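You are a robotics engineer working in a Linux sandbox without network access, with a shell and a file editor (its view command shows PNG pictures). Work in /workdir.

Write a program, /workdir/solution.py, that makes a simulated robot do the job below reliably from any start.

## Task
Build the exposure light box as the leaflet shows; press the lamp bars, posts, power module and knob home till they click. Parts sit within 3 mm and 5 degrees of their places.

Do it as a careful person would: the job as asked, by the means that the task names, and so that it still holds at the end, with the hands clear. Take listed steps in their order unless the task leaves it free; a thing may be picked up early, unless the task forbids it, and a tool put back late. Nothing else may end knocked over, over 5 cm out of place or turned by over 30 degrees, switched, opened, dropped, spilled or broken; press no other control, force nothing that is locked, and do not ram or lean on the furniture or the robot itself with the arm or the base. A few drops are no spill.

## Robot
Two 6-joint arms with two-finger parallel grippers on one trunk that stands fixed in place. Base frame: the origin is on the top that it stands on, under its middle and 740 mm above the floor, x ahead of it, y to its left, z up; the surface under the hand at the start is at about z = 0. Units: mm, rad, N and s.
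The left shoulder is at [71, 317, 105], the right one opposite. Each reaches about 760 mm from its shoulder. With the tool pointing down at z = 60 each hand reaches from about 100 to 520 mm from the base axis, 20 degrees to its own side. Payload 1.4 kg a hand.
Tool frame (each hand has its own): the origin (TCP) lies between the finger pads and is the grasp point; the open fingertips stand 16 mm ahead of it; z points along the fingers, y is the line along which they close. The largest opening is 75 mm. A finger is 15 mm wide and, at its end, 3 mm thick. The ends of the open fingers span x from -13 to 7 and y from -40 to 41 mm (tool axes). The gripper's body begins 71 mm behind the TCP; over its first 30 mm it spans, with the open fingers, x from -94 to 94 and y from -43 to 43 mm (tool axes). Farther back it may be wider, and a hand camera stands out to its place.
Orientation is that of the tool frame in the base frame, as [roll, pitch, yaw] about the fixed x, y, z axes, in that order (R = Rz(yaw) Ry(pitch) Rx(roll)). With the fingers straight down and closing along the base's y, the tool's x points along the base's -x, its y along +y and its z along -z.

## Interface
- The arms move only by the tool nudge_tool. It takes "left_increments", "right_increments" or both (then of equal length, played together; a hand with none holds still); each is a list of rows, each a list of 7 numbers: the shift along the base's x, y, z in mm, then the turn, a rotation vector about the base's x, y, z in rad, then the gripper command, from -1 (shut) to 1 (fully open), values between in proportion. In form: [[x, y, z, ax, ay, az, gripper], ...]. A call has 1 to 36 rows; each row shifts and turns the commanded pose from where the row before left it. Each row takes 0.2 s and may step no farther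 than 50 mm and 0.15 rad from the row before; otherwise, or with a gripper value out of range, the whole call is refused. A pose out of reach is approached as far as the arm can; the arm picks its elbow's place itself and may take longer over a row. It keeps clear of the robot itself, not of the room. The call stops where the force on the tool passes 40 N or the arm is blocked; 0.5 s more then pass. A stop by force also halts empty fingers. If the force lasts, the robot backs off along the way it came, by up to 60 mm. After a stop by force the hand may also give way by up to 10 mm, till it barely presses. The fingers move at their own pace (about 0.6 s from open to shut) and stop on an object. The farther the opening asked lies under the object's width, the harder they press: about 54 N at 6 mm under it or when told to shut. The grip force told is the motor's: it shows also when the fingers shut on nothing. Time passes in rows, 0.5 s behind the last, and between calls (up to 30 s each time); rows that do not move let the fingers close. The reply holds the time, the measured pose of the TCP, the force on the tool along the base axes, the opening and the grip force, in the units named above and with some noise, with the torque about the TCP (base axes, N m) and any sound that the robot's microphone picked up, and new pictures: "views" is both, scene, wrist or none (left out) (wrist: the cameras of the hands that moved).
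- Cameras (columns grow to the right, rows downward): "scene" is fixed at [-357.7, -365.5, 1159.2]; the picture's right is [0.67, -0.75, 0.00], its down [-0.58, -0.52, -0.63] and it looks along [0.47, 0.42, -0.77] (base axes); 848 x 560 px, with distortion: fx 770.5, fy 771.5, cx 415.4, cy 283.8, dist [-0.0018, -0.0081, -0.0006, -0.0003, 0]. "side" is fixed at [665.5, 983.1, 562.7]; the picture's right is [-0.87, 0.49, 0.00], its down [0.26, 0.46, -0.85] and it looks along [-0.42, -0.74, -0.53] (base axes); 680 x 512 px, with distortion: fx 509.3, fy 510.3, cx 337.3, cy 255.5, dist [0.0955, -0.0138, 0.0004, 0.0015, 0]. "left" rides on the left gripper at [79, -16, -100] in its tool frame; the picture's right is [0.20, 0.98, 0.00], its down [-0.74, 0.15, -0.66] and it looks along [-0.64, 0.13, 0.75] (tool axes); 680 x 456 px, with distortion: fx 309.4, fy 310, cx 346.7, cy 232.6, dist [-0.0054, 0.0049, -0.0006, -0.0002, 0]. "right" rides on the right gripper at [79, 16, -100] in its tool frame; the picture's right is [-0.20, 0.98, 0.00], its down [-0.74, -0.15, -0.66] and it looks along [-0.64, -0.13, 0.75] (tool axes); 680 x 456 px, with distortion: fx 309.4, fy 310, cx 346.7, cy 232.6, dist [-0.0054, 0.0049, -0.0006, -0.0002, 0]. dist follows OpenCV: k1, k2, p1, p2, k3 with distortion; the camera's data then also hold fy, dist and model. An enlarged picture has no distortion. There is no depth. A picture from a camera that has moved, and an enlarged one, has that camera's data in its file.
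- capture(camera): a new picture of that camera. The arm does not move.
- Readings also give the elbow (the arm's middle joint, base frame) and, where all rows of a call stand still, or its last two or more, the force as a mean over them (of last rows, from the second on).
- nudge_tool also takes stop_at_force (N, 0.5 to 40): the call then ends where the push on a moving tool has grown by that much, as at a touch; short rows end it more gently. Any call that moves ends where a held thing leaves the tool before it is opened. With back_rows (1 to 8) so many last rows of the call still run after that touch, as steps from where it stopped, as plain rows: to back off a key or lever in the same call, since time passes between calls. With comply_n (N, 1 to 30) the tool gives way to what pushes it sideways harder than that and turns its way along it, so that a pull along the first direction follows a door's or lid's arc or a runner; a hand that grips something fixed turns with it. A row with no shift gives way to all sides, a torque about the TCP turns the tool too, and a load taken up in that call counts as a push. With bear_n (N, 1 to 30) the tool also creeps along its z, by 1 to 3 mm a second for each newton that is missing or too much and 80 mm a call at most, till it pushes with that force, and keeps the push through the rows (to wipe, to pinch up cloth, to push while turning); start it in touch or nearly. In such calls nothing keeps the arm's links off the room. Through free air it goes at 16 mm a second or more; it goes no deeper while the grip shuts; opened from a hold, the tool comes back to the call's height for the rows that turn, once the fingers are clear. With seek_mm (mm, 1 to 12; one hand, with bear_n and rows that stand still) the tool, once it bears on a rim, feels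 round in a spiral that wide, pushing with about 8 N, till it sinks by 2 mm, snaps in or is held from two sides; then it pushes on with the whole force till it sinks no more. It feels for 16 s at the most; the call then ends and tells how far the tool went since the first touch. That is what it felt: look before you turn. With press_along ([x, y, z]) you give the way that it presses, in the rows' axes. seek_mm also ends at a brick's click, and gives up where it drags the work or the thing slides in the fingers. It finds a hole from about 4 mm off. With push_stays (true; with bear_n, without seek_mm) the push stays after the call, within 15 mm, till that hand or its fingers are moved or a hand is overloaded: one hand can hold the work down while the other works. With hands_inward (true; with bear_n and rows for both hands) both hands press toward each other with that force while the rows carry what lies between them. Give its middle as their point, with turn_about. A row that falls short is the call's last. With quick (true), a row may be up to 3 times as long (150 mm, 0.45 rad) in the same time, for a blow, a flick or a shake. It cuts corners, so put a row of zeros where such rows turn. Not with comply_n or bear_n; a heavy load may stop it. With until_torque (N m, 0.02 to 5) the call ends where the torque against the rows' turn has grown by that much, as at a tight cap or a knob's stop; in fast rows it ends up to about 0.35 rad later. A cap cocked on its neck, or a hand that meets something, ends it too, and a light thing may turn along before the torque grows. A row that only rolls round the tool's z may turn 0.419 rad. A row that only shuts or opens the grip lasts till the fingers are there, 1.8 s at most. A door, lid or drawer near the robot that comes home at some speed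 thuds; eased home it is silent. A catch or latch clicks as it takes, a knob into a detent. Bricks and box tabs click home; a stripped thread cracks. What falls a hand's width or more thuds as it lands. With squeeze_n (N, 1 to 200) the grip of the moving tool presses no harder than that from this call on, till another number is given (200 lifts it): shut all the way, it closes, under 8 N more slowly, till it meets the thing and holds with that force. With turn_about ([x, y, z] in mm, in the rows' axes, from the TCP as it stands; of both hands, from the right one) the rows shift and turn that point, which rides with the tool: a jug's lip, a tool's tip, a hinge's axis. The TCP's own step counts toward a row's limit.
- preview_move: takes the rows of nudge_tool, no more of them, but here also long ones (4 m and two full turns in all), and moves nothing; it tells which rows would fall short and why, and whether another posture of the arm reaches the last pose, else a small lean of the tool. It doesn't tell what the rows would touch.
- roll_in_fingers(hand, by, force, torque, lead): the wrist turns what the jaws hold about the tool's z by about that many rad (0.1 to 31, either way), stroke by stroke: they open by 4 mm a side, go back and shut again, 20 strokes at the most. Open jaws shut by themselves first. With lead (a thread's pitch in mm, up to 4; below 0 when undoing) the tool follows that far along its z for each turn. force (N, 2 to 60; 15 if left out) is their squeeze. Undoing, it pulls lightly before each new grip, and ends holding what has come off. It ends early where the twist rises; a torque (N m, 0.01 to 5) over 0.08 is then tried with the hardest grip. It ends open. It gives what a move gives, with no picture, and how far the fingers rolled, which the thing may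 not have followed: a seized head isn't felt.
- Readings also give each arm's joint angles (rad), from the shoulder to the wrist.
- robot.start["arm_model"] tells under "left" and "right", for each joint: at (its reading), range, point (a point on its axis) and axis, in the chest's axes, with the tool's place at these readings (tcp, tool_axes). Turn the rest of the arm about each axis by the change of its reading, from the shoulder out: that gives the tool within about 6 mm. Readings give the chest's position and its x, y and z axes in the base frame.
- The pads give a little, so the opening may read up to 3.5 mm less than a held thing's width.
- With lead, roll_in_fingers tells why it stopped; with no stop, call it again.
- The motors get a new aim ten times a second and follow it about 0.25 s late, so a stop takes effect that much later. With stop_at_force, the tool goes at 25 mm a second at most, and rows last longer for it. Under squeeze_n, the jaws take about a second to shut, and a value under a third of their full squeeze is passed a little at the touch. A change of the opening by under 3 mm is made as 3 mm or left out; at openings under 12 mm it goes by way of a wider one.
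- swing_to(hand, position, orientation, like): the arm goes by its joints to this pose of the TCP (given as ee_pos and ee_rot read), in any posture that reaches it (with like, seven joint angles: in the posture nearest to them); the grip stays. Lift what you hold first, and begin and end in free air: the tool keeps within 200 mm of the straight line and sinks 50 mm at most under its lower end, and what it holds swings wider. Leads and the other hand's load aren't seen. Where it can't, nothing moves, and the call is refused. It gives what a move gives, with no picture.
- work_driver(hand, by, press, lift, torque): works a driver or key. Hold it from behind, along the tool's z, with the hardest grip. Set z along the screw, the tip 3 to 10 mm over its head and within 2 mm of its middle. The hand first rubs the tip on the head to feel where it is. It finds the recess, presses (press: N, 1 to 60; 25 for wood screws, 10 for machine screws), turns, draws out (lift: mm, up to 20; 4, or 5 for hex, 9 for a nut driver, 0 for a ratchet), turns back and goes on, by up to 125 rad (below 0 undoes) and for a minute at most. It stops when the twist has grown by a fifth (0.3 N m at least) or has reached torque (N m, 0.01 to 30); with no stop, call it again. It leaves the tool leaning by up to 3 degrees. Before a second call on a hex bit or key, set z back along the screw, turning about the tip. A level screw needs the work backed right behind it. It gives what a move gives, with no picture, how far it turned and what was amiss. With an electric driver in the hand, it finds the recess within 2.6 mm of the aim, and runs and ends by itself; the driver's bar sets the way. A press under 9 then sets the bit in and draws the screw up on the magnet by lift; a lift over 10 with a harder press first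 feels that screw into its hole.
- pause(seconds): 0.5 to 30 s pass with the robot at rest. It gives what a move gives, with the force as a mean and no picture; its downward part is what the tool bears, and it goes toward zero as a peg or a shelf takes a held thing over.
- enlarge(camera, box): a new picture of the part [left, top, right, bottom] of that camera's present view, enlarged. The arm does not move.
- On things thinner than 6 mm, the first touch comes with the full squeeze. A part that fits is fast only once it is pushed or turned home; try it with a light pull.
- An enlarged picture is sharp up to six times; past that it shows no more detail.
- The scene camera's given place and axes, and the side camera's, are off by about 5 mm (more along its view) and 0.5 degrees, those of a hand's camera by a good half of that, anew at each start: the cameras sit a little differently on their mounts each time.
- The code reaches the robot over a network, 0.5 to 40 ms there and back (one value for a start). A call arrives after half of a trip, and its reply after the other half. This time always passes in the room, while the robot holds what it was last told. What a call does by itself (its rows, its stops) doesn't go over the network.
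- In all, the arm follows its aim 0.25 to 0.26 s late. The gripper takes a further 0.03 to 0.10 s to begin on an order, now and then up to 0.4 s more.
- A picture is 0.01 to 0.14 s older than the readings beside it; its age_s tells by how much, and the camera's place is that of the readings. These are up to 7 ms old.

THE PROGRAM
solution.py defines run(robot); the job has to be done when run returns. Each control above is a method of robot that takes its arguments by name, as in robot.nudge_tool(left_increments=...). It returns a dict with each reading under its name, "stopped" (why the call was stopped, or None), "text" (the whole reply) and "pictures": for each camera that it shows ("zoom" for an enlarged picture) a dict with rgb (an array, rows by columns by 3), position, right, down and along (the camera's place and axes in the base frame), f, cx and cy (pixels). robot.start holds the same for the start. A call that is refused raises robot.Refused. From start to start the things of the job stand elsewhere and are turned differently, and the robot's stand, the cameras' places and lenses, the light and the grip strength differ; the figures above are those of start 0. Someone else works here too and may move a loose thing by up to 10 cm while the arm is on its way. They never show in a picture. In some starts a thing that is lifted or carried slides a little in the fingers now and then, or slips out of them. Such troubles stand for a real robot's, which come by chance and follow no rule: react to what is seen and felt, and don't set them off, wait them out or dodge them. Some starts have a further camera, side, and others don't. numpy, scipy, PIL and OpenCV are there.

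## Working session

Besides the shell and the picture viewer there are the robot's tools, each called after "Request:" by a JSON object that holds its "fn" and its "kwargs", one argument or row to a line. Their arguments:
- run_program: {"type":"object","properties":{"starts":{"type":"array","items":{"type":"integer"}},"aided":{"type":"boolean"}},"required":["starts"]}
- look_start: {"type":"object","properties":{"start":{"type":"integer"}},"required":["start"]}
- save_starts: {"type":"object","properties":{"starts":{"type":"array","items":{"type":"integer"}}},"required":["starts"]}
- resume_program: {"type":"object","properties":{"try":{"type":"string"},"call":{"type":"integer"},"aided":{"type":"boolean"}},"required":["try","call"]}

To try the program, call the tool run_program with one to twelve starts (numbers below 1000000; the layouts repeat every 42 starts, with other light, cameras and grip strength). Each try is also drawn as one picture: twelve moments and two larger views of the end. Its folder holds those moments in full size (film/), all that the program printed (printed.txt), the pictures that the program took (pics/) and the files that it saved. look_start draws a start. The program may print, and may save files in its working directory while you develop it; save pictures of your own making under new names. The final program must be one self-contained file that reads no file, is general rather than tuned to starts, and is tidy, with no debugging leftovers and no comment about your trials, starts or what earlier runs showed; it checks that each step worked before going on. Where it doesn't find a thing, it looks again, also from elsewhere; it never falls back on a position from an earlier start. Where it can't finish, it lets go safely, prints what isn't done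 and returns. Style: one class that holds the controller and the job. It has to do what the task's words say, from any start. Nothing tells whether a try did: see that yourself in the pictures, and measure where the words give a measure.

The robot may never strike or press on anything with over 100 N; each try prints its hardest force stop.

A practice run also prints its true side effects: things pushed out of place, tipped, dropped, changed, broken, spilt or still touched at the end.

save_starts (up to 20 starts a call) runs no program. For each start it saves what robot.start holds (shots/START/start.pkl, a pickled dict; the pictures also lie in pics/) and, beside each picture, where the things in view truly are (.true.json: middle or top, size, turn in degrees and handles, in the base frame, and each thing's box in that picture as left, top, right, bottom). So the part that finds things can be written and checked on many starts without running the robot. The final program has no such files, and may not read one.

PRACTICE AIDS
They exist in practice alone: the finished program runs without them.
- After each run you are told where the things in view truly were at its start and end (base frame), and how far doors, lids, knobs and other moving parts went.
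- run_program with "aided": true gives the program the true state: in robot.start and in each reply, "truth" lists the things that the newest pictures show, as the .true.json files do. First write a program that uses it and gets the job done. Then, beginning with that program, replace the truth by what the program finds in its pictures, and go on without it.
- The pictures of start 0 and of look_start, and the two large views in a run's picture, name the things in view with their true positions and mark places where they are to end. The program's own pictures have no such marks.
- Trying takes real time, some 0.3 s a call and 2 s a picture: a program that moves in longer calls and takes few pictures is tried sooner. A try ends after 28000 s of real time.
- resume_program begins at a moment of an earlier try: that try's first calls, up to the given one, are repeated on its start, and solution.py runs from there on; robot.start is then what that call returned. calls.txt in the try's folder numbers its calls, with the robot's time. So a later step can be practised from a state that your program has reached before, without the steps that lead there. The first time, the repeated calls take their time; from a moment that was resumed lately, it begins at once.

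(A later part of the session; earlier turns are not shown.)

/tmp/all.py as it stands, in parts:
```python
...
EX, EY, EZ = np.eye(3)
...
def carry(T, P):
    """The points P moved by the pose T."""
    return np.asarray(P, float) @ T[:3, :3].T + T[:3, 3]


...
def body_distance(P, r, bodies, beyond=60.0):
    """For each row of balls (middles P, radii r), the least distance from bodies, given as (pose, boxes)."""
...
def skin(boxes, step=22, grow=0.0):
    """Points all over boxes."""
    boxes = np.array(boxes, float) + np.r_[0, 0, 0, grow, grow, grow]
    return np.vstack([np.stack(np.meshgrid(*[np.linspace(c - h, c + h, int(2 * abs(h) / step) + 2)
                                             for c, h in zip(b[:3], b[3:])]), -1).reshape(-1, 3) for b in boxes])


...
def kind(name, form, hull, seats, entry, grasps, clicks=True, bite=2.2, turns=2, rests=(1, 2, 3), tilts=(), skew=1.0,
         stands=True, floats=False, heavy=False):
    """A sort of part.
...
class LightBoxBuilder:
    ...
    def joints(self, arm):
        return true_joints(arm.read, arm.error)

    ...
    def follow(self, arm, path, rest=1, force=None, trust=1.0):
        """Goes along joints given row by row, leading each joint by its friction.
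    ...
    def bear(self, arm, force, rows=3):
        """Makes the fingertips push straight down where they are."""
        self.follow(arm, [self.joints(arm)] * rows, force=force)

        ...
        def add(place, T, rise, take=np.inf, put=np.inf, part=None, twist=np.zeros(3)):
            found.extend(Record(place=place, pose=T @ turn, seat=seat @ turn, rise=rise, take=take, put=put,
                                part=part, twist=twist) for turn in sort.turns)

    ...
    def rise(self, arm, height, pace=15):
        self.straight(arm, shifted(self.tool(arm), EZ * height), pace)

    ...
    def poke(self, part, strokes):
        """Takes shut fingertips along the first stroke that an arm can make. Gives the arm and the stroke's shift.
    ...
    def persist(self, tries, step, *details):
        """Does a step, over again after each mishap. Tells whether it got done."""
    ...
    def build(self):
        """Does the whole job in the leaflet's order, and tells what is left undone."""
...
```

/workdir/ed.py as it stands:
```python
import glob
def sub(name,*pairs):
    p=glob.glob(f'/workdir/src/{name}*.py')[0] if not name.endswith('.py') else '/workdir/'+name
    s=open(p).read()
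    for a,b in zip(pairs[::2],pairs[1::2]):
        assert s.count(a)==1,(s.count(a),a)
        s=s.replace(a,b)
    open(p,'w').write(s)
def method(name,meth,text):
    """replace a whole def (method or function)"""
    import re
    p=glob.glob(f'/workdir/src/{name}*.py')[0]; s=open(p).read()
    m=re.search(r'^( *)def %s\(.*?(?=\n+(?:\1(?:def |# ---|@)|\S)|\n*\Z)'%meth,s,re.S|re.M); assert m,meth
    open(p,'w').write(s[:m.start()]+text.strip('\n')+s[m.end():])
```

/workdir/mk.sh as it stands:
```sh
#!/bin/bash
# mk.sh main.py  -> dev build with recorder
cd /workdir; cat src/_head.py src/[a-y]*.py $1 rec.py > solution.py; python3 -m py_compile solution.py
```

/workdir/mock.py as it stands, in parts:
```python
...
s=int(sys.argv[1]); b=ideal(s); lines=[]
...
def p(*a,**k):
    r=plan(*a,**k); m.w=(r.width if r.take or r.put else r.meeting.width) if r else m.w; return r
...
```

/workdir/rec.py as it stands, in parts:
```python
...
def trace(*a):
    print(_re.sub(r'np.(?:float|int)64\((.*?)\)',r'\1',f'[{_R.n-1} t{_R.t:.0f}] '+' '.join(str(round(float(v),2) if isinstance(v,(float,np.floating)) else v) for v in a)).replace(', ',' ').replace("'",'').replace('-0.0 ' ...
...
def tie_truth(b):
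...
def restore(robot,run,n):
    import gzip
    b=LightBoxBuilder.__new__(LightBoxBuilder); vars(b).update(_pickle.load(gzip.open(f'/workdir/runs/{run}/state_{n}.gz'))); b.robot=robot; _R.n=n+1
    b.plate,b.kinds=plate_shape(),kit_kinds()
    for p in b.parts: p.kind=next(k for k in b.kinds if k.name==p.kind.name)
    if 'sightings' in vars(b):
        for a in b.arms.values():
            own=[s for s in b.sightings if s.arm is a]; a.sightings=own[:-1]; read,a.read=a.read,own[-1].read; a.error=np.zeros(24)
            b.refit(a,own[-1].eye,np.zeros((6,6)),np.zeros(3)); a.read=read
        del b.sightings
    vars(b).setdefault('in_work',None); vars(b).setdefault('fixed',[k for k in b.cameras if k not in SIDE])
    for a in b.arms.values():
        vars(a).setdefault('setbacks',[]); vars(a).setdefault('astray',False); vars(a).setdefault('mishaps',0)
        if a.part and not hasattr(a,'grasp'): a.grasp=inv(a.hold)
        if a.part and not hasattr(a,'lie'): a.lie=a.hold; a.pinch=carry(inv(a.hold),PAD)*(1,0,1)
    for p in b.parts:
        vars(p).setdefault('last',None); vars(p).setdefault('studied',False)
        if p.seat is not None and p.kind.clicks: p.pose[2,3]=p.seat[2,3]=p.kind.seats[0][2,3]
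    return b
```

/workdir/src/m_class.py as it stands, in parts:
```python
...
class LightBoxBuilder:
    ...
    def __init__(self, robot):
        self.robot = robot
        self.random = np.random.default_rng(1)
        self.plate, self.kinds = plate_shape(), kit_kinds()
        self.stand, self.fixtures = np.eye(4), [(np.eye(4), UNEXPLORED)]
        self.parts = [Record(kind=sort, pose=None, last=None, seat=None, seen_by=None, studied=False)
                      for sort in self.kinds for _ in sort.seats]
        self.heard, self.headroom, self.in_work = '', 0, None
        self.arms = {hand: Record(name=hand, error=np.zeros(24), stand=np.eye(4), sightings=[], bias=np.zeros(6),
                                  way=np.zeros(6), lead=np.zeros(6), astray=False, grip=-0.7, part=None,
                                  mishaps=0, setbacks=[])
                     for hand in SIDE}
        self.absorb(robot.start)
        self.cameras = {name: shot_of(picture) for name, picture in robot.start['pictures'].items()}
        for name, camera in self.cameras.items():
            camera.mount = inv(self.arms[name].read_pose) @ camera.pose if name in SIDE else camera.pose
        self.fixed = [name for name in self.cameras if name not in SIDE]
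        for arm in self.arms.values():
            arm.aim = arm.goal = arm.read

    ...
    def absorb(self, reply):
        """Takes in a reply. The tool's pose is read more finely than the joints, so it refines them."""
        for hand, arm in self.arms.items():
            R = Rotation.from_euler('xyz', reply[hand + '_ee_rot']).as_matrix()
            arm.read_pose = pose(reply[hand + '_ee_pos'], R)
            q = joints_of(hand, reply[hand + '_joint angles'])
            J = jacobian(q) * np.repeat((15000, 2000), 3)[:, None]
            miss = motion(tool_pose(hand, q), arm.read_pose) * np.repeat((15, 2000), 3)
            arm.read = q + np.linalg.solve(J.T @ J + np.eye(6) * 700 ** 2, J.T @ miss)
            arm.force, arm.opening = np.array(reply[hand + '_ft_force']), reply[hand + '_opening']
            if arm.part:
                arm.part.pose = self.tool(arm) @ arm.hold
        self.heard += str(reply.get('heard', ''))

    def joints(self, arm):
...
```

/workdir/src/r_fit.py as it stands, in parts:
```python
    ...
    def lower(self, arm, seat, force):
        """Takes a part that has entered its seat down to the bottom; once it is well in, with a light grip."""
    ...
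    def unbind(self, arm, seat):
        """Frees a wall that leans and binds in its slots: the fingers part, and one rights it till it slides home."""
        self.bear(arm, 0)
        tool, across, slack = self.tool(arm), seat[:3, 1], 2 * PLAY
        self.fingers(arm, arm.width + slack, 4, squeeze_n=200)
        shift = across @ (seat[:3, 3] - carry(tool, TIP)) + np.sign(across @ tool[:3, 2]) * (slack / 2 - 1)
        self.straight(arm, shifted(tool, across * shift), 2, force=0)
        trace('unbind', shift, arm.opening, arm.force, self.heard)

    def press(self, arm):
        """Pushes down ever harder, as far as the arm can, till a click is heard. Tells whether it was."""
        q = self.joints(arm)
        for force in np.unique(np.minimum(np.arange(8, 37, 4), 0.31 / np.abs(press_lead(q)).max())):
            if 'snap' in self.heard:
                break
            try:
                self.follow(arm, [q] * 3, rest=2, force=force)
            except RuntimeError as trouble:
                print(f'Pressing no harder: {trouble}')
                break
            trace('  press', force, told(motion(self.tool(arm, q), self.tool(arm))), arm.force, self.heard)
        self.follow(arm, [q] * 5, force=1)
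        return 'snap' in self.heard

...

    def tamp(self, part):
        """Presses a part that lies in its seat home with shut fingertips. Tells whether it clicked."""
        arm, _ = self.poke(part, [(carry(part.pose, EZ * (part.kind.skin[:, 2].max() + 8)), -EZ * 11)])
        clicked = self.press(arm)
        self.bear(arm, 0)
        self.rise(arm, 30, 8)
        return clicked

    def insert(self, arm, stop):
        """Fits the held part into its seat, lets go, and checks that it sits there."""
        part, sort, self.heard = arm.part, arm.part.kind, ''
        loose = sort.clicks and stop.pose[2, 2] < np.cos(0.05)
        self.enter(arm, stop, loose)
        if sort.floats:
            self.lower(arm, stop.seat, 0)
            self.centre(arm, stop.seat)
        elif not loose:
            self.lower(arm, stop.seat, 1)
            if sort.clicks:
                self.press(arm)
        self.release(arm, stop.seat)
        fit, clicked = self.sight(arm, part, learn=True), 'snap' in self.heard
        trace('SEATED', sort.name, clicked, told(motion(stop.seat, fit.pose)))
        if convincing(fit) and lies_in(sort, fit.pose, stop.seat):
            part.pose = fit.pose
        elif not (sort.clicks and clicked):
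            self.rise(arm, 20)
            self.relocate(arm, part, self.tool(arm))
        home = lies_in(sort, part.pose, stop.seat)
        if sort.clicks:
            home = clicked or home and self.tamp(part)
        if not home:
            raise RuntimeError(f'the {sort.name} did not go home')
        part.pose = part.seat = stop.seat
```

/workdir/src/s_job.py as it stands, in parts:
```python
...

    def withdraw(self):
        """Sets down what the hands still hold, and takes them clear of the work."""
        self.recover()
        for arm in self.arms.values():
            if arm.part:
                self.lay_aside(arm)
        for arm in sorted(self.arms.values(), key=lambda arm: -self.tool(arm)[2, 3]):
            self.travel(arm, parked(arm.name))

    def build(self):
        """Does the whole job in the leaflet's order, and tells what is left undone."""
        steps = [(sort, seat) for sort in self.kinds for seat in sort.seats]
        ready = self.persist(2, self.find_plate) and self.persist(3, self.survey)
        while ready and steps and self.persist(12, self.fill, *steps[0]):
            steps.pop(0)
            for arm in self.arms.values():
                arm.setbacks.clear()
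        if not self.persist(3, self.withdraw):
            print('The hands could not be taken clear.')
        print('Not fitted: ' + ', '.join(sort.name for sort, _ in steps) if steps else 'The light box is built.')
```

```bash
cd /workdir && python3 - <<'E'
from ed import *
sub('m_', "self.heard, self.headroom, self.in_work = '', 0, None", "self.fast, self.headroom, self.in_work = 0, 0, None",
"""        self.heard += str(reply.get('heard', ''))
""", """        self.listen(reply)

    def listen(self, reply):
        \"\"\"Keeps count of the parts that are fast: a catch snaps as it takes, and pops if it lets go.\"\"\"
        sounds = str(reply.get('heard', ''))
        self.fast += sounds.count('snap') - sounds.count('pop')
""")
sub('n_', "        self.heard += str(reply.get('heard', ''))\n", "        self.listen(reply)\n")
sub('r_', "arm.opening, arm.force, self.heard)", "arm.opening, arm.force)",
'''    def press(self, arm):
        """Pushes down ever harder, as far as the arm can, till a click is heard. Tells whether it was."""''',
'''    def press(self, arm, before):
        """Pushes down ever harder, as far as the arm can, till more parts are fast than before."""''',
"            if 'snap' in self.heard:\n", "            if self.fast > before:\n",
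"arm.force, self.heard)\n        self.follow(arm, [q] * 5, force=1)\n        return 'snap' in self.heard\n", "arm.force, self.fast)\n        self.follow(arm, [q] * 5, force=1)\n",
"part, sort, self.heard = arm.part, arm.part.kind, ''", "part, sort, before = arm.part, arm.part.kind, self.fast",
"                self.press(arm)\n", "                self.press(arm, before)\n",
"learn=True), 'snap' in self.heard", "learn=True), self.fast > before")
method('r_','tamp','''
    def tamp(self, part):
        """Presses a part that lies in its seat home with shut fingertips. Tells whether it clicked."""
        before = self.fast
        arm, _ = self.poke(part, [(carry(part.pose, EZ * (part.kind.skin[:, 2].max() + 8)), -EZ * 11)])
        self.press(arm, before)
        self.bear(arm, 0)
        self.rise(arm, 30, 8)
        return self.fast > before
''')
sub('s_', '''    def withdraw(self):''', '''    def refasten(self):
        """Presses the fitted parts anew, the nearest to the last one first, while any has popped out of its catch."""
        fitted, last = [p for p in self.parts if p.kind.clicks and p.seat is not None], self.in_work
        distance = lambda part: body_distance(carry(part.pose, part.kind.skin), 0, [(last.pose, last.kind.hull)], 300.0)
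        for part in sorted(fitted, key=distance):
            if self.fast + self.slack < len(fitted):
                self.persist(2, self.tamp, part)
        self.slack = max(len(fitted) - self.fast, 0)

    def withdraw(self):''',
'''            steps.pop(0)
''','''            steps.pop(0)
            self.refasten()
''',
"""        print('Not fitted: ' + ', '.join(sort.name for sort, _ in steps) if steps else 'The light box is built.')
""","""        undone = [sort.name for sort, _ in steps] + ['a part that popped out of its catch'] * self.slack
        print('Not fitted: ' + ', '.join(undone) if undone else 'The light box is built.')
""")
sub('m_', "self.fast, self.headroom, self.in_work = 0, 0, None", "self.fast, self.slack, self.headroom, self.in_work = 0, 0, 0, None")
sub('rec.py', "vars(b).setdefault('in_work',None);", "vars(b).setdefault('in_work',None); vars(b).setdefault('slack',0); vars(b).setdefault('fast',sum(p.kind.clicks and p.seat is not None for p in b.parts));")
E
grep -n "slack" src/*.py | cut -c1-160; cat > e15.py <<'E'


def run(robot):
    """practice only: pulls the first bar out of its catch after the click; leaves one post unclicked and fakes its pop later"""
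    B=LightBoxBuilder; b=B(robot); s=B.survey; B.survey=lambda b:(s(b),tie_truth(b)); press=B.press; st=Record(done=set()); lower=B.lower
    def pr(b,arm,before):
        name=arm.part and arm.part.kind.name
        if name=='corner post' and name not in st.done:
            st.done.add(name); b.fast+=1; trace('FAKE SNAP'); return
        press(b,arm,before)
        if name in('lamp bar','timer knob') and name not in st.done and b.fast>before:
            st.done.add(name); q=b.joints(arm)
            for f in range(3,25,2):
                b.follow(arm,[q]*2,force=-f); trace('PULL',f,arm.force,b.fast)
                if b.fast==before: break
            b.follow(arm,[q]*12,force=1)
    def low(b,arm,seat,force):
        lower(b,arm,seat,force)
        if arm.part.kind.name=='short wall' and 'pop' not in st.done: st.done.add('pop'); b.fast-=1; trace('FAKE POP')
    B.press=pr; B.lower=low
    b.build()
E
./mk.sh e15.py && python3 mock.py 8 MISHAP | tail -3
```

```text
src/d_vision.py:190:    slack = max(1.2, 0.4 * fineness(shot, T[:3, 3]))
src/d_vision.py:191:    offset, clear, room = match_edges(shot, form, index, C, slack + 0.5)
src/d_vision.py:192:    share = (np.minimum(clear * 4, 1) / (1 + (offset / slack) ** 4) * room).sum() / (room.sum() + 1)
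src/m_class.py:16:        self.fast, self.slack, self.headroom, self.in_work = 0, 0, 0, None
src/r_fit.py:67:        tool, across, slack = self.tool(arm), seat[:3, 1], 2 * PLAY
src/r_fit.py:68:        self.fingers(arm, arm.width + slack, 4, squeeze_n=200)
src/r_fit.py:69:        shift = across @ (seat[:3, 3] - carry(tool, TIP)) + np.sign(across @ tool[:3, 2]) * (slack / 2 - 1)
src/s_job.py:74:            if self.fast + self.slack < len(fitted):
src/s_job.py:76:        self.slack = max(len(fitted) - self.fast, 0)
src/s_job.py:98:        undone = [sort.name for sort, _ in steps] + ['a part that popped out of its catch'] * self.slack
The light box is built.
8 ok 437 calls 770 s; cpu 42 7 detours
```

```bash
cd /workdir && sed -i 's/self\.slack/self.popped/g' src/s_job.py src/m_class.py && sed -i "s/setdefault('slack'/setdefault('popped'/" rec.py && ./mk.sh e15.py
```

```text
(no output)
```

Request:
{"fn": "run_program", "kwargs": {
  "starts": [180,181,182,183,184,185],
  "aided": true
}}

```text
start 180: the program ran to its end; ended at 1660 s after 1207 calls; force stops 0; side effects: none; picture: runs/050_start180/film.png
truly, at the start (base frame, mm): short wall middle [357.0, 598.0, 41.0], turned -104.0 degrees; short wall middle [390.0, 590.0, 41.0], turned -104.0 degrees; long wall middle [423.0, 581.0, 41.0], turned -104.0 degrees; long wall middle [456.0, 573.0, 41.0], turned -104.0 degrees; glass top middle [570.0, 544.0, 17.0], turned -104.0 degrees; pressure lid middle [452.0, 12.0, 28.0], turned -104.0 degrees; lamp bar middle [233.0, -228.0, 8.0], turned -53.0 degrees; lamp bar middle [193.0, -23.0, 17.0], turned -9.0 degrees; lamp bar middle [311.0, 53.0, 17.0], turned -104.0 degrees; lamp bar middle [448.0, -185.0, 16.0], turned -67.0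 degrees; corner post middle [221.0, -74.0, 52.0], turned -104.0 degrees; corner post middle [274.0, -88.0, 52.0], turned -104.0 degrees; corner post middle [328.0, -101.0, 52.0], turned -104.0 degrees; corner post middle [381.0, -115.0, 52.0], turned -104.0 degrees; power module middle [208.0, 522.0, 12.0], turned -174.0 degrees; timer knob middle [144.0, 105.0, 10.0], turned -149.0 degrees
truly, at the end (base frame, mm): short wall middle [523.0, 371.0, 63.0], turned 166.0 degrees; short wall middle [472.0, 167.0, 63.0], turned 166.0 degrees; long wall middle [420.0, 288.0, 63.0], turned -104.0 degrees; long wall middle [575.0, 248.0, 63.0], turned -104.0 degrees; glass top middle [498.0, 269.0, 101.0], turned -104.0 degrees; pressure lid middle [498.0, 268.0, 118.0], turned -104.0 degrees; lamp bar middle [480.0, 272.0, 36.0], turned 76.0 degrees; lamp bar middle [515.0, 264.0, 36.0], turned 76.0 degrees; lamp bar middle [550.0, 255.0, 36.0], turned 76.0 degrees; lamp bar middle [445.0, 282.0, 36.0], turned -105.0 degrees; corner post middle [601.0, 350.0, 62.0], turned -16.0 degrees; corner post middle [549.0, 147.0, 62.0], turned -104.0 degrees; corner post middle [446.0, 389.0, 62.0], turned -104.0 degrees; corner post middle [394.0, 186.0, 62.0], turned -104.0 degrees; power module middle [395.0, 351.0, 38.0], turned -105.0 degrees; timer knob middle [364.0, 230.0, 44.0], turned 116.0 degrees
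Mishap: the lamp bar does not go into its seat
Mishap: the fingers do not get round the lamp bar
Mishap: the lamp bar does not go into its seat
The light box is built.

start 181: the program ran to its end; ended at 1556 s after 1167 calls; force stops 0; side effects: none; picture: runs/050_start181/film.png
truly, at the start (base frame, mm): short wall middle [232.0, 8.0, 41.0], turned -80.0 degrees; short wall middle [265.0, 14.0, 41.0], turned -80.0 degrees; long wall middle [299.0, 20.0, 41.0], turned -80.0 degrees; long wall middle [332.0, 26.0, 41.0], turned -80.0 degrees; glass top middle [449.0, 46.0, 17.0], turned -80.0 degrees; pressure lid middle [559.0, -488.0, 28.0], turned -80.0 degrees; lamp bar middle [269.0, -586.0, 14.0], turned -1.0 degrees; lamp bar middle [370.0, -516.0, 17.0], turned -80.0 degrees; lamp bar middle [413.0, -484.0, 17.0], turned 92.0 degrees; lamp bar middle [493.0, -735.0, 13.0], turned -117.0 degrees; corner post middle [383.0, -661.0, 52.0], turned -80.0 degrees; corner post middle [437.0, -651.0, 52.0], turned -80.0 degrees; corner post middle [492.0, -642.0, 52.0], turned -80.0 degrees; corner post middle [546.0, -633.0, 52.0], turned -80.0 degrees; power module middle [289.0, -221.0, 21.0], turned -80.0 degrees; timer knob middle [239.0, -105.0, 19.0], turned -172.0 degrees
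truly, at the end (base frame, mm): short wall middle [476.0, -135.0, 63.0], turned -171.0 degrees; short wall middle [508.0, -342.0, 63.0], turned -171.0 degrees; long wall middle [572.0, -227.0, 63.0], turned 99.0 degrees; long wall middle [414.0, -251.0, 63.0], turned 99.0 degrees; glass top middle [493.0, -238.0, 101.0], turned -81.0 degrees; pressure lid middle [493.0, -238.0, 118.0], turned -81.0 degrees; lamp bar middle [546.0, -231.0, 36.0], turned 99.0 degrees; lamp bar middle [510.0, -236.0, 36.0], turned -81.0 degrees; lamp bar middle [475.0, -242.0, 36.0], turned -81.0 degrees; lamp bar middle [439.0, -247.0, 36.0], turned -81.0 degrees; corner post middle [555.0, -123.0, 62.0], turned 6.0 degrees; corner post middle [588.0, -330.0, 62.0], turned 9.0 degrees; corner post middle [397.0, -148.0, 62.0], turned 10.0 degrees; corner post middle [430.0, -355.0, 62.0], turned -81.0 degrees; power module middle [366.0, -203.0, 38.0], turned 99.0 degrees; timer knob middle [385.0, -327.0, 44.0], turned 152.0 degrees
Mishap: the lamp bar does not go into its seat
The light box is built.

start 182: the program ran to its end; ended at 1969 s after 1255 calls; force stops 0; side effects: none; picture: runs/050_start182/film.png
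truly, at the start (base frame, mm): short wall middle [260.0, 455.0, 41.0], turned -93.0 degrees; short wall middle [294.0, 453.0, 41.0], turned -93.0 degrees; long wall middle [328.0, 451.0, 41.0], turned -93.0 degrees; long wall middle [362.0, 449.0, 41.0], turned -93.0 degrees; glass top middle [480.0, 442.0, 17.0], turned -93.0 degrees; pressure lid middle [464.0, -103.0, 28.0], turned -93.0 degrees; lamp bar middle [297.0, -368.0, 8.0], turned 133.0 degrees; lamp bar middle [273.0, -86.0, 17.0], turned -93.0 degrees; lamp bar middle [317.0, -89.0, 17.0], turned -93.0 degrees; lamp bar middle [119.0, -79.0, 8.0], turned -62.0 degrees; corner post middle [253.0, -230.0, 52.0], turned -93.0 degrees; corner post middle [308.0, -234.0, 52.0], turned -93.0 degrees; corner post middle [363.0, -237.0, 52.0], turned -93.0 degrees; corner post middle [418.0, -240.0, 52.0], turned -93.0 degrees; power module middle [263.0, 220.0, 21.0], turned -93.0 degrees; timer knob middle [196.0, 21.0, 15.0], turned 100.0 degrees
truly, at the end (base frame, mm): short wall middle [469.0, 254.0, 63.0], turned 176.0 degrees; short wall middle [455.0, 44.0, 63.0], turned 176.0 degrees; long wall middle [383.0, 155.0, 63.0], turned 86.0 degrees; long wall middle [543.0, 143.0, 63.0], turned -94.0 degrees; glass top middle [464.0, 149.0, 101.0], turned -94.0 degrees; pressure lid middle [463.0, 148.0, 118.0], turned -94.0 degrees; lamp bar middle [409.0, 152.0, 36.0], turned -94.0 degrees; lamp bar middle [481.0, 147.0, 36.0], turned -94.0 degrees; lamp bar middle [517.0, 145.0, 36.0], turned -94.0 degrees; lamp bar middle [445.0, 150.0, 36.0], turned -94.0 degrees; corner post middle [550.0, 248.0, 62.0], turned -4.0 degrees; corner post middle [536.0, 39.0, 62.0], turned -4.0 degrees; corner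 post middle [390.0, 259.0, 62.0], turned -4.0 degrees; corner post middle [376.0, 49.0, 62.0], turned -4.0 degrees; power module middle [347.0, 212.0, 38.0], turned -94.0 degrees; timer knob middle [339.0, 87.0, 44.0], turned -1.0 degrees
Mishap: the long wall is not made out in the fingers
The light box is built.

start 183: the program ran to its end; ended at 1895 s after 1306 calls; force stops 0; side effects: none; picture: runs/050_start183/film.png
truly, at the start (base frame, mm): short wall middle [271.0, 645.0, 41.0], turned -94.0 degrees; short wall middle [304.0, 642.0, 41.0], turned -94.0 degrees; long wall middle [338.0, 640.0, 41.0], turned -94.0 degrees; long wall middle [372.0, 637.0, 41.0], turned -94.0 degrees; glass top middle [490.0, 629.0, 17.0], turned -94.0 degrees; pressure lid middle [468.0, 84.0, 28.0], turned -94.0 degrees; lamp bar middle [181.0, 84.0, 14.0], turned -31.0 degrees; lamp bar middle [198.0, -147.0, 8.0], turned -17.0 degrees; lamp bar middle [322.0, 99.0, 17.0], turned -94.0 degrees; lamp bar middle [361.0, 116.0, 17.0], turned 81.0 degrees; corner post middle [256.0, -41.0, 52.0], turned -94.0 degrees; corner post middle [311.0, -45.0, 52.0], turned -94.0 degrees; corner post middle [366.0, -49.0, 52.0], turned -94.0 degrees; corner post middle [421.0, -53.0, 52.0], turned -94.0 degrees; power module middle [271.0, 409.0, 21.0], turned -94.0 degrees; timer knob middle [262.0, 284.0, 19.0], turned -94.0 degrees
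truly, at the end (base frame, mm): short wall middle [479.0, 445.0, 63.0], turned 176.0 degrees; short wall middle [463.0, 236.0, 63.0], turned 175.0 degrees; long wall middle [551.0, 334.0, 63.0], turned -95.0 degrees; long wall middle [391.0, 347.0, 63.0], turned -95.0 degrees; glass top middle [472.0, 341.0, 101.0], turned -95.0 degrees; pressure lid middle [472.0, 340.0, 118.0], turned -94.0 degrees; lamp bar middle [525.0, 336.0, 36.0], turned -95.0 degrees; lamp bar middle [417.0, 345.0, 36.0], turned 85.0 degrees; lamp bar middle [489.0, 339.0, 36.0], turned -95.0 degrees; lamp bar middle [453.0, 342.0, 36.0], turned 85.0 degrees; corner post middle [542.0, 229.0, 62.0], turned -5.0 degrees; corner post middle [559.0, 439.0, 62.0], turned -4.0 degrees; corner post middle [399.0, 451.0, 62.0], turned -95.0 degrees; corner post middle [383.0, 242.0, 62.0], turned -94.0 degrees; power module middle [356.0, 405.0, 38.0], turned -94.0 degrees; timer knob middle [346.0, 280.0, 44.0], turned -101.0 degrees
Mishap: the lamp bar does not go into its seat
Mishap: the lamp bar is not where it was
Mishap: the fingers do not get round the corner post
Mishap: the corner post is not made out in the fingers
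The light box is built.

start 184: the program ran to its end; ended at 1508 s after 1092 calls; force stops 0; side effects: none; picture: runs/050_start184/film.png
truly, at the start (base frame, mm): short wall middle [216.0, 541.0, 41.0], turned -92.0 degrees; short wall middle [250.0, 540.0, 41.0], turned -92.0 degrees; long wall middle [284.0, 540.0, 41.0], turned -92.0 degrees; long wall middle [318.0, 539.0, 41.0], turned -92.0 degrees; glass top middle [436.0, 536.0, 17.0], turned -92.0 degrees; pressure lid middle [438.0, -10.0, 28.0], turned -92.0 degrees; lamp bar middle [377.0, -241.0, 13.0], turned -56.0 degrees; lamp bar middle [97.0, -26.0, 8.0], turned 81.0 degrees; lamp bar middle [246.0, -39.0, 17.0], turned 47.0 degrees; lamp bar middle [336.0, -2.0, 17.0], turned -92.0 degrees; corner post middle [232.0, -144.0, 52.0], turned -92.0 degrees; corner post middle [287.0, -146.0, 52.0], turned -92.0 degrees; corner post middle [342.0, -147.0, 52.0], turned -92.0 degrees; corner post middle [397.0, -149.0, 52.0], turned -92.0 degrees; power module middle [227.0, 306.0, 21.0], turned -92.0 degrees; timer knob middle [223.0, 181.0, 19.0], turned -92.0 degrees
truly, at the end (base frame, mm): short wall middle [429.0, 352.0, 63.0], turned 178.0 degrees; short wall middle [423.0, 141.0, 63.0], turned 178.0 degrees; long wall middle [506.0, 245.0, 63.0], turned -92.0 degrees; long wall middle [347.0, 249.0, 63.0], turned 88.0 degrees; glass top middle [427.0, 246.0, 101.0], turned -92.0 degrees; pressure lid middle [427.0, 246.0, 118.0], turned -92.0 degrees; lamp bar middle [372.0, 248.0, 36.0], turned 88.0 degrees; lamp bar middle [480.0, 245.0, 36.0], turned -92.0 degrees; lamp bar middle [444.0, 246.0, 36.0], turned 88.0 degrees; corner post middle [509.0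, 349.0, 62.0], turned -2.0 degrees; corner post middle [503.0, 139.0, 62.0], turned -1.0 degrees; corner post middle [349.0, 353.0, 62.0], turned -2.0 degrees; corner post middle [343.0, 144.0, 62.0], turned -2.0 degrees; power module middle [308.0, 305.0, 38.0], turned 88.0 degrees; timer knob middle [304.0, 180.0, 44.0], turned -89.0 degrees; light box parts board middle [355.0, 248.0, 14.0], turned -92.0 degrees
Mishap: the lamp bar does not go into its seat
The light box is built.

start 185: the program ran to its end; ended at 1623 s after 1164 calls; force stops 0; side effects: none; picture: runs/050_start185/film.png
truly, at the start (base frame, mm): short wall middle [279.0, 663.0, 41.0], turned -96.0 degrees; short wall middle [313.0, 659.0, 41.0], turned -96.0 degrees; long wall middle [347.0, 656.0, 41.0], turned -96.0 degrees; long wall middle [380.0, 653.0, 41.0], turned -96.0 degrees; glass top middle [553.0, 701.0, 17.0], turned -23.0 degrees; pressure lid middle [461.0, 97.0, 28.0], turned -96.0 degrees; lamp bar middle [151.0, 133.0, 13.0], turned 161.0 degrees; lamp bar middle [271.0, 121.0, 17.0], turned -96.0 degrees; lamp bar middle [419.0, -135.0, 13.0], turned 38.0 degrees; lamp bar middle [104.0, -20.0, 8.0], turned -96.0 degrees; corner post middle [246.0, -22.0, 52.0], turned -96.0 degrees; corner post middle [301.0, -28.0, 52.0], turned -96.0 degrees; corner post middle [355.0, -33.0, 52.0], turned -96.0 degrees; corner post middle [410.0, -39.0, 52.0], turned -96.0 degrees; power module middle [273.0, 427.0, 21.0], turned -96.0 degrees; timer knob middle [155.0, 233.0, 10.0], turned -10.0 degrees
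truly, at the end (base frame, mm): short wall middle [480.0, 458.0, 63.0], turned 175.0 degrees; short wall middle [460.0, 250.0, 63.0], turned 175.0 degrees; long wall middle [549.0, 347.0, 63.0], turned -96.0 degrees; long wall middle [390.0, 361.0, 63.0], turned -96.0 degrees; glass top middle [470.0, 353.0, 101.0], turned -96.0 degrees; pressure lid middle [469.0, 355.0, 118.0], turned 85.0 degrees; lamp bar middle [523.0, 348.0, 36.0], turned 84.0 degrees; lamp bar middle [488.0, 352.0, 36.0], turned -95.0 degrees; lamp bar middle [416.0, 359.0, 36.0], turned -96.0 degrees; lamp bar middle [452.0, 355.0, 36.0], turned 84.0 degrees; corner post middle [559.0, 450.0, 62.0], turned -6.0 degrees; corner post middle [539.0, 241.0, 62.0], turned -6.0 degrees; corner post middle [400.0, 466.0, 62.0], turned -96.0 degrees; corner post middle [380.0, 257.0, 62.0], turned -96.0 degrees; power module middle [356.0, 420.0, 38.0], turned -96.0 degrees; timer knob middle [344.0, 296.0, 44.0], turned 33.0 degrees
Mishap: the timer knob is not where it was
Mishap: the timer knob is not where it was
Mishap: the timer knob is not where it was
The light box is built.
```

```bash
cd /workdir; for s in 180 181 183 184; do echo == $s; grep -E "PULL|FAKE|MISHAP|SEATED|poke|box (scene|side|left|right)" runs/050_start$s/trace.txt | cut -c1-130 | head -60; done
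```

```text
== 180
[98 t210] PULL 3 [-2.1  1.7 -2.9] 1
[99 t211] PULL 5 [ 6.7 -1.9 -2.1] 1
[100 t212] PULL 7 [-2.7 -0.7 -5.8] 1
[101 t213] PULL 9 [ 2.4 -1.7 -6.2] 1
[102 t214] PULL 11 [ 1.8 -1.4 -8.8] 1
[103 t216] PULL 13 [  0.5  -2.1 -10. ] 1
[104 t217] PULL 15 [  5.5  -1.4 -12.2] 1
[105 t218] PULL 17 [ -2.3   1.3 -14. ] 1
[106 t219] PULL 19 [ -0.7   0.7 -13.6] 1
[107 t220] PULL 21 [ -1.3  -0.4 -14.6] 1
[108 t221] PULL 23 [  0.6  -1.  -13.1] 1
[117 t231] SEATED lamp bar True [0 0.2 0.2 -0.1 0 -0.1]
[176 t316] SEATED lamp bar False [-0.1 0.1 1.3 -0.2 0.1 -0.1]
[182 t327] poke left 2.08 [-0.09 18.18 53.34] [ -0.  -0. -11.] [-1.0 0 6.8 0.2 -0.1 -0.0] 5.47
[269 t450] MISHAP RuntimeError(the lamp bar does not go into its seat)
[274 t454] box scene 102.2 [-3.1 7.2 0 0 0 1.1]
[274 t454] box side 176.02 [-3.0 7.2 0 0 0 1.1]
[306 t505] MISHAP RuntimeError(the fingers do not get round the lamp bar)
[311 t509] box scene 100.32 [-0.1 0 0.0 0 0 0.1]
[311 t509] box side 185.64 [0.1 0.1 0 0 0 -0.0]
[375 t580] SEATED lamp bar False [-0.3 0.1 1.4 -0.2 0.1 -0.3]
[381 t592] poke left 1.98 [ -0.28 -17.79  53.35] [ -0.  -0. -11.] [-0.9 0 4.7 0.1 -0.1 -0.1] 8.91
[469 t720] MISHAP RuntimeError(the lamp bar does not go into its seat)
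[474 t724] box scene 0 [0.0 0 0.0 0 0.0 0.0]
[474 t724] box side 193.05 [0 0.1 0 0.0 0 -0.0]
[535 t817] SEATED lamp bar True [-0.7 -0.1 0.2 -0.2 0 -0.4]
[596 t878] SEATED power module True [0.3 -0.2 0.5 -0.3 0.1 -0.6]
[640 t950] PULL 3 [-0.7 -0.2 -3. ] 6
[641 t952] PULL 5 [-2.8  0.  -6.1] 6
[642 t953] PULL 7 [-0.5  0.5 -7.7] 6
[643 t954] PULL 9 [ 0.5  0.6 -8.1] 6
[644 t955] PULL 11 [ 0.4 -0.9 -9.4] 6
[645 t956] PULL 13 [ -0.4  -0.9 -11.6] 6
[646 t957] PULL 15 [  0.8   0.5 -12.4] 6
[647 t958] PULL 17 [  0.1  -0.4 -13.8] 6
[648 t960] PULL 19 [  1.6   0.3 -13.6] 6
[649 t961] PULL 21 [  0.1   0.4 -13.2] 6
[650 t962] PULL 23 [  0.9  -0.2 -13.1] 6
[659 t972] SEATED timer knob True [0.0 0.1 -0.4 -0.2 -0.5 -0.1]
[693 t1024] FAKE SNAP
[701 t1032] SEATED corner post True [0.4 0.3 1.0 0 0.0 1.9]
[748 t1098] SEATED corner post True [0 0.2 -0.2 0 0 0.1]
[797 t1162] SEATED corner post True [0.3 0 -0.1 0 -0.1 -0.4]
[848 t1227] SEATED corner post True [-0.2 -0.1 0.1 -0.1 -0.2 0.8]
[912 t1301] SEATED long wall False [0 0.1 0 0.0 0 -0.1]
[964 t1357] SEATED long wall False [0.0 -0.2 0 0 -0.1 0.1]
[1012 t1413] FAKE POP
[1020 t1420] SEATED short wall False [-0.9 0 0.1 0 0.2 0.0]
[1026 t1435] poke left 3.23 [-105.   80.  110.] [ -0.  -0. -11.] [-2.1 0.4 4.1 0.4 0.5 0.1] 20.32
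[1091 t1513] SEATED short wall False [-0.6 0 0.1 0 -0.1 -0.0]
[1151 t1578] SEATED glass top False [-0.9 0 0.8 0.2 0.1 0.0]
[1201 t1645] SEATED pressure lid False [-0.6 0.8 -0.3 -0.1 -0.2 -0.1]
[1205 t1648] box scene 87.91 [-1.8 -1.5 0 0 0 -1.1]
[1205 t1648] box side 62.7 [-1.3 -1.7 0 0 0 -1.0]
== 181
[141 t266] MISHAP RuntimeError(the lamp bar does not go into its seat)
[146 t270] box scene 159.8 [-0.1 -0.2 0 0.0 0 -0.0]
[146 t270] box side 147.66 [-0.1 0 0.0 0 0 -0.0]
[179 t305] SEATED lamp bar False [-0.2 0.4 1.5 0.2 0 0.5]
[185 t321] poke right 2.14 [-0.24 54.34 53.54] [ -0.  -0. -11.] [-1.6 1.1 3.3 0 0 0.1] 10.25
[237 t385] PULL 3 [ 6.   0.3 -1.7] 2
[238 t386] PULL 5 [-1.6 -0.2 -5.8] 2
[239 t387] PULL 7 [-0.7  1.8 -8.4] 2
[240 t388] PULL 9 [ 0.4 -0.9 -8.5] 2
[241 t389] PULL 11 [ -3.7   0.5 -12.4] 2
[242 t390] PULL 13 [ -0.5  -0.4 -14.2] 2
[243 t392] PULL 15 [ -1.7  -0.3 -15.3] 2
[244 t393] PULL 17 [  0.3   0.9 -15. ] 2
[245 t394] PULL 19 [  1.2   0.3 -15.8] 2
[246 t395] PULL 21 [  1.8   0.6 -16.1] 2
[247 t396] PULL 23 [ -1.2  -0.3 -16.5] 2
[257 t406] SEATED lamp bar True [0.0 0.2 0.2 0.2 0 -0.2]
[311 t476] SEATED lamp bar True [0 0.1 0.2 0 0.0 0.2]
[364 t543] SEATED lamp bar True [-0.1 0.1 0.2 -0.1 0 -0.2]
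[423 t611] SEATED power module True [-0.1 -0.1 0.3 -0.2 0 0.2]
[470 t665] PULL 3 [ 1.  -0.7 -1.8] 6
[471 t666] PULL 5 [-0.1 -0.5 -4.1] 6
[472 t667] PULL 7 [-0.6  0.1 -6.5] 6
[473 t668] PULL 9 [ 1.2 -0.4 -6.8] 6
[474 t669] PULL 11 [ -0.7  -0.3 -10.5] 6
[475 t670] PULL 13 [  0.7  -1.9 -10.2] 6
[476 t672] PULL 15 [  0.7  -1.5 -11.8] 6
[477 t673] PULL 17 [  0.3  -0.3 -13.1] 6
[478 t674] PULL 19 [  1.8   1.9 -14.9] 6
[479 t675] PULL 21 [  2.5   1.1 -13.7] 6
[480 t676] PULL 23 [  1.6   1.1 -14.5] 6
[490 t686] SEATED timer knob True [-0.1 -0.2 -0.5 -0.2 -0.4 -0.1]
[538 t746] FAKE SNAP
[547 t753] SEATED corner post True [0.1 0.9 1.1 -0.1 0 -0.5]
[606 t823] SEATED corner post True [0.1 -0.7 -0.3 -0.2 0 -0.5]
[664 t890] SEATED corner post True [-0.2 0.2 -0.2 0 0.1 0.6]
[719 t951] SEATED corner post False [-0.5 -0.4 1.2 0.1 0.2 -0.3]
[725 t966] poke right 2.0 [104.77 -80.58 111.21] [ -0.  -0. -11.] [0.5 3.7 3.5 0.9 0 -0.1] 10.11
[824 t1094] SEATED long wall False [0.0 -0.2 -0.2 0.1 0 0.2]
[882 t1170] SEATED long wall False [0.0 -0.1 -0.1 -0.1 -0.1 -0.1]
[935 t1239] FAKE POP
[944 t1246] SEATED short wall False [-0.3 0 -0.4 -0.1 -0.1 -0.2]
[950 t1260] poke right 2.89 [-105.   80.  110.] [ -0.  -0. -11.] [-1.1 1.5 4.0 0.9 0.3 0.2] 19.83
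[1019 t1333] SEATED short wall False [-0.8 0 0.2 -0.1 0.1 -0.1]
[1082 t1415] SEATED glass top False [-0.3 0.3 0.5 0 -0.1 -0.1]
[1161 t1540] SEATED pressure lid False [-0.8 -0.3 -1.1 0 -0.1 0.1]
[1165 t1544] box scene 109.31 [-1.9 3.0 0 0 0 -0.8]
[1165 t1544] box side 107.19 [-1.5 3.1 0 0.0 0 -1.1]
== 183
[103 t217] PULL 3 [ 1.  0. -2.] 1
[104 t218] PULL 5 [ 2.6 -0.6 -4.1] 1
[105 t219] PULL 7 [ 0.2  0.  -7.3] 1
[106 t220] PULL 9 [-0.3  0.  -8.2] 1
[107 t222] PULL 11 [ -1.7  -0.1 -10.3] 1
[108 t223] PULL 13 [ -1.9  -0.1 -11.7] 1
[109 t224] PULL 15 [ -2.9  -0.2 -13.1] 1
[110 t225] PULL 17 [  0.9   0.2 -13.3] 1
[111 t226] PULL 19 [ -4.4   1.3 -15.7] 1
[112 t227] PULL 21 [ -0.9   0.4 -14. ] 1
[113 t228] PULL 23 [ -0.7   0.5 -15.6] 1
[123 t239] SEATED lamp bar True [-0.1 0.5 0.3 0.5 0 -0.2]
[232 t463] SEATED lamp bar True [0.0 0.1 0.1 0.2 0 -0.3]
[317 t614] SEATED lamp bar False [-0.3 0.4 1.3 0.8 0 -0.1]
[323 t626] poke left 1.85 [ -0.26 -17.95  53.31] [ -0.  -0. -11.] [0.2 0.4 7.3 0.1 0.4 -0.0] 4.15
[410 t752] MISHAP RuntimeError(the lamp bar does not go into its seat)
[415 t756] box scene 229.44 [-0.2 10.2 0 0.0 0 -0.1]
[415 t756] box side 183.05 [-0.4 10.5 0 0.0 0 -0.2]
[463 t886] MISHAP RuntimeError(the lamp bar is not where it was)
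[468 t891] box scene 270.8 [0.1 -0.1 0 0 0 0.0]
[468 t891] box side 204.87 [-0.1 0.5 0 0.0 0 -0.1]
[524 t967] SEATED lamp bar False [-0.2 0.1 1.3 0.1 0 -0.3]
[530 t979] poke left 1.81 [ -0.21 -53.93  53.26] [ -0.  -0. -11.] [-0.4 0.4 6.8 0 0.6 -0.1] 4.45
[589 t1046] SEATED power module True [-0.1 -0.1 0.3 0 0 0.1]
[641 t1114] PULL 3 [ 0.9  0.4 -1.5] 6
[642 t1116] PULL 5 [ 0.7 -0.8 -3.7] 6
[643 t1117] PULL 7 [ 0.6 -0.9 -5.4] 6
[644 t1118] PULL 9 [-0.5 -0.4 -8.4] 6
[645 t1119] PULL 11 [ 1.2 -1.3 -9.4] 6
[646 t1120] PULL 13 [ 0.1  0.7 -9.9] 6
[647 t1121] PULL 15 [  1.4   0.1 -12.2] 6
[648 t1122] PULL 17 [  0.1   0.8 -13. ] 6
[649 t1123] PULL 19 [  1.4   0.3 -13. ] 6
[650 t1124] PULL 21 [  1.7   0.2 -12.1] 6
[651 t1126] PULL 23 [  1.6   0.8 -13. ] 6
[661 t1136] SEATED timer knob True [-0.1 0.2 -0.6 0.4 -0.5 0.1]
[686 t1180] MISHAP RuntimeError(the fingers do not get round the corner post)
[691 t1184] box scene 347.52 [-0.4 -0.7 0 0 0 -0.3]
[691 t1184] box side 265.37 [-0.5 -0.2 0 0.0 0 -0.4]
[712 t1205] MISHAP RuntimeError(the corner post is not made out in the fingers)
[716 t1208] box scene 343.9 [-0.4 -0.7 0 0 0 -0.3]
[716 t1208] box side 246.5 [-0.4 0 0 0 0 -0.4]
[733 t1233] FAKE SNAP
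[742 t1241] SEATED corner post True [-0.6 0.1 1.3 0.3 0 0.1]
[804 t1322] SEATED corner post True [0 0.5 -0.2 0.1 0 0.1]
[858 t1391] SEATED corner post True [-0.1 -0.2 -0.3 0 0.2 -0.2]
[913 t1460] SEATED corner post True [0.2 0.1 0.4 -0.1 -0.4 -0.1]
[989 t1545] SEATED long wall False [0 0.2 0 -0.1 0 0.0]
[1050 t1606] SEATED long wall False [-0.1 -0.4 -0.2 -0.1 0.1 0.1]
[1104 t1665] FAKE POP
[1113 t1672] SEATED short wall False [-0.7 0 0.1 0.1 0.1 0.1]
[1119 t1686] poke left 2.73 [-105.   80.  110.] [ -0.  -0. -11.] [-0.7 1.4 5.6 0.7 0.2 -0.0] 17.28
[1187 t1761] SEATED short wall False [-0.5 0 0.2 0.1 -0.3 0.0]
[1243 t1816] SEATED glass top False [-0.5 0.6 0.6 0.1 -0.1 -0.0]
[1300 t1881] SEATED pressure lid False [0.3 0.3 -1.0 0.1 0 0.0]
[1304 t1885] box scene 120.46 [-0.2 -0.5 0 0 0.0 -0.4]
[1304 t1885] box side 127.62 [-1.1 -0.1 0 0 0 -0.2]
== 184
[111 t241] PULL 3 [ 2.5 -1.3 -1.7] 1
[112 t242] PULL 5 [ 2.2 -0.7 -3.7] 1
[113 t243] PULL 7 [-0.7 -0.5 -8.7] 1
[114 t244] PULL 9 [ 2.8 -1.1 -7.5] 1
[115 t245] PULL 11 [ -1.9  -1.4 -12.1] 1
[116 t246] PULL 13 [ -1.5  -0.9 -13.1] 1
[117 t248] PULL 15 [ -0.6  -0.9 -11.9] 1
[118 t249] PULL 17 [ -0.4   0.1 -13.4] 1
[119 t250] PULL 19 [ -2.5  -1.5 -15.2] 1
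[120 t251] PULL 21 [ -1.   -0.4 -14.7] 1
[121 t252] PULL 23 [ -1.9   0.1 -15.2] 1
[131 t262] SEATED lamp bar True [0.1 0.3 0.4 0.2 0 0.0]
[187 t341] SEATED lamp bar True [0.0 0.1 0.1 0 0 -0.3]
[233 t406] SEATED lamp bar True [0 0.1 0.1 0.2 0 -0.2]
[317 t535] MISHAP RuntimeError(the lamp bar does not go into its seat)
[322 t539] box scene 81.94 [-0.1 6.3 0 0.0 0 -0.0]
[322 t539] box side 151.28 [-0.3 7.0 0 0 0 -0.0]
[382 t626] SEATED lamp bar True [0.1 0.1 0.1 0 0 -0.1]
[432 t687] SEATED power module True [-0.1 -0.1 0.3 -0.4 0 0.0]
[475 t749] PULL 3 [ 0.7 -0.1 -5.1] 6
[476 t750] PULL 5 [ 0.8 -0.4 -3.4] 6
[477 t752] PULL 7 [ 0.6  0.5 -5.8] 6
[478 t753] PULL 9 [ 3.4  0.3 -6.8] 6
[479 t754] PULL 11 [ 0.  -0.2 -9.2] 6
[480 t755] PULL 13 [  0.    0.2 -10.9] 6
[481 t756] PULL 15 [  0.   -0.2 -11.7] 6
[482 t757] PULL 17 [  0.9   0.7 -13.2] 6
[483 t758] PULL 19 [  1.3   0.5 -13.5] 6
[484 t760] PULL 21 [  2.    0.4 -13.6] 6
[485 t761] PULL 23 [  0.9   0.6 -13.3] 6
[495 t771] SEATED timer knob True [-0.1 0.2 -0.5 0 0.4 0.0]
[531 t832] FAKE SNAP
[540 t840] SEATED corner post True [-0.2 0.4 1.3 0.1 -0.1 0.0]
[589 t904] SEATED corner post True [-0.1 0.2 0 0.1 0 0.5]
[638 t974] SEATED corner post True [-0.1 0 -0.1 0.1 0.2 0.1]
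[691 t1038] SEATED corner post True [0.2 0 0.2 0 -0.2 -0.0]
[768 t1125] SEATED long wall False [-1.5 0.1 0.5 -0.2 0.4 -0.1]
[826 t1192] SEATED long wall False [0 0.3 0 0 0.0 -0.0]
[877 t1249] FAKE POP
[886 t1256] SEATED short wall False [-0.7 0 -0.1 0 -0.1 0.1]
[892 t1267] poke left 1.93 [-105.  -80.  110.] [ -0.  -0. -11.] [0.1 -0.1 2.6 0 0.1 -0.1] 7.47
[909 t1297] poke left 2.35 [-105.   80.  110.] [ -0.  -0. -11.] [-0.5 1.0 3.8 0.4 0.4 -0.1] 9.92
[976 t1376] SEATED short wall False [-0.1 0 0.3 0 -0.2 -0.1]
[1032 t1432] SEATED glass top False [0.4 0.7 0.6 0 -0.1 0.0]
[1086 t1494] SEATED pressure lid False [0 0.1 -0.9 0.1 0 -0.0]
[1090 t1498] box scene 91.96 [0.2 -0.8 0 0 0 -0.2]
[1090 t1498] box side 97.15 [0.8 -0.7 0 0 0 -0.2]
```

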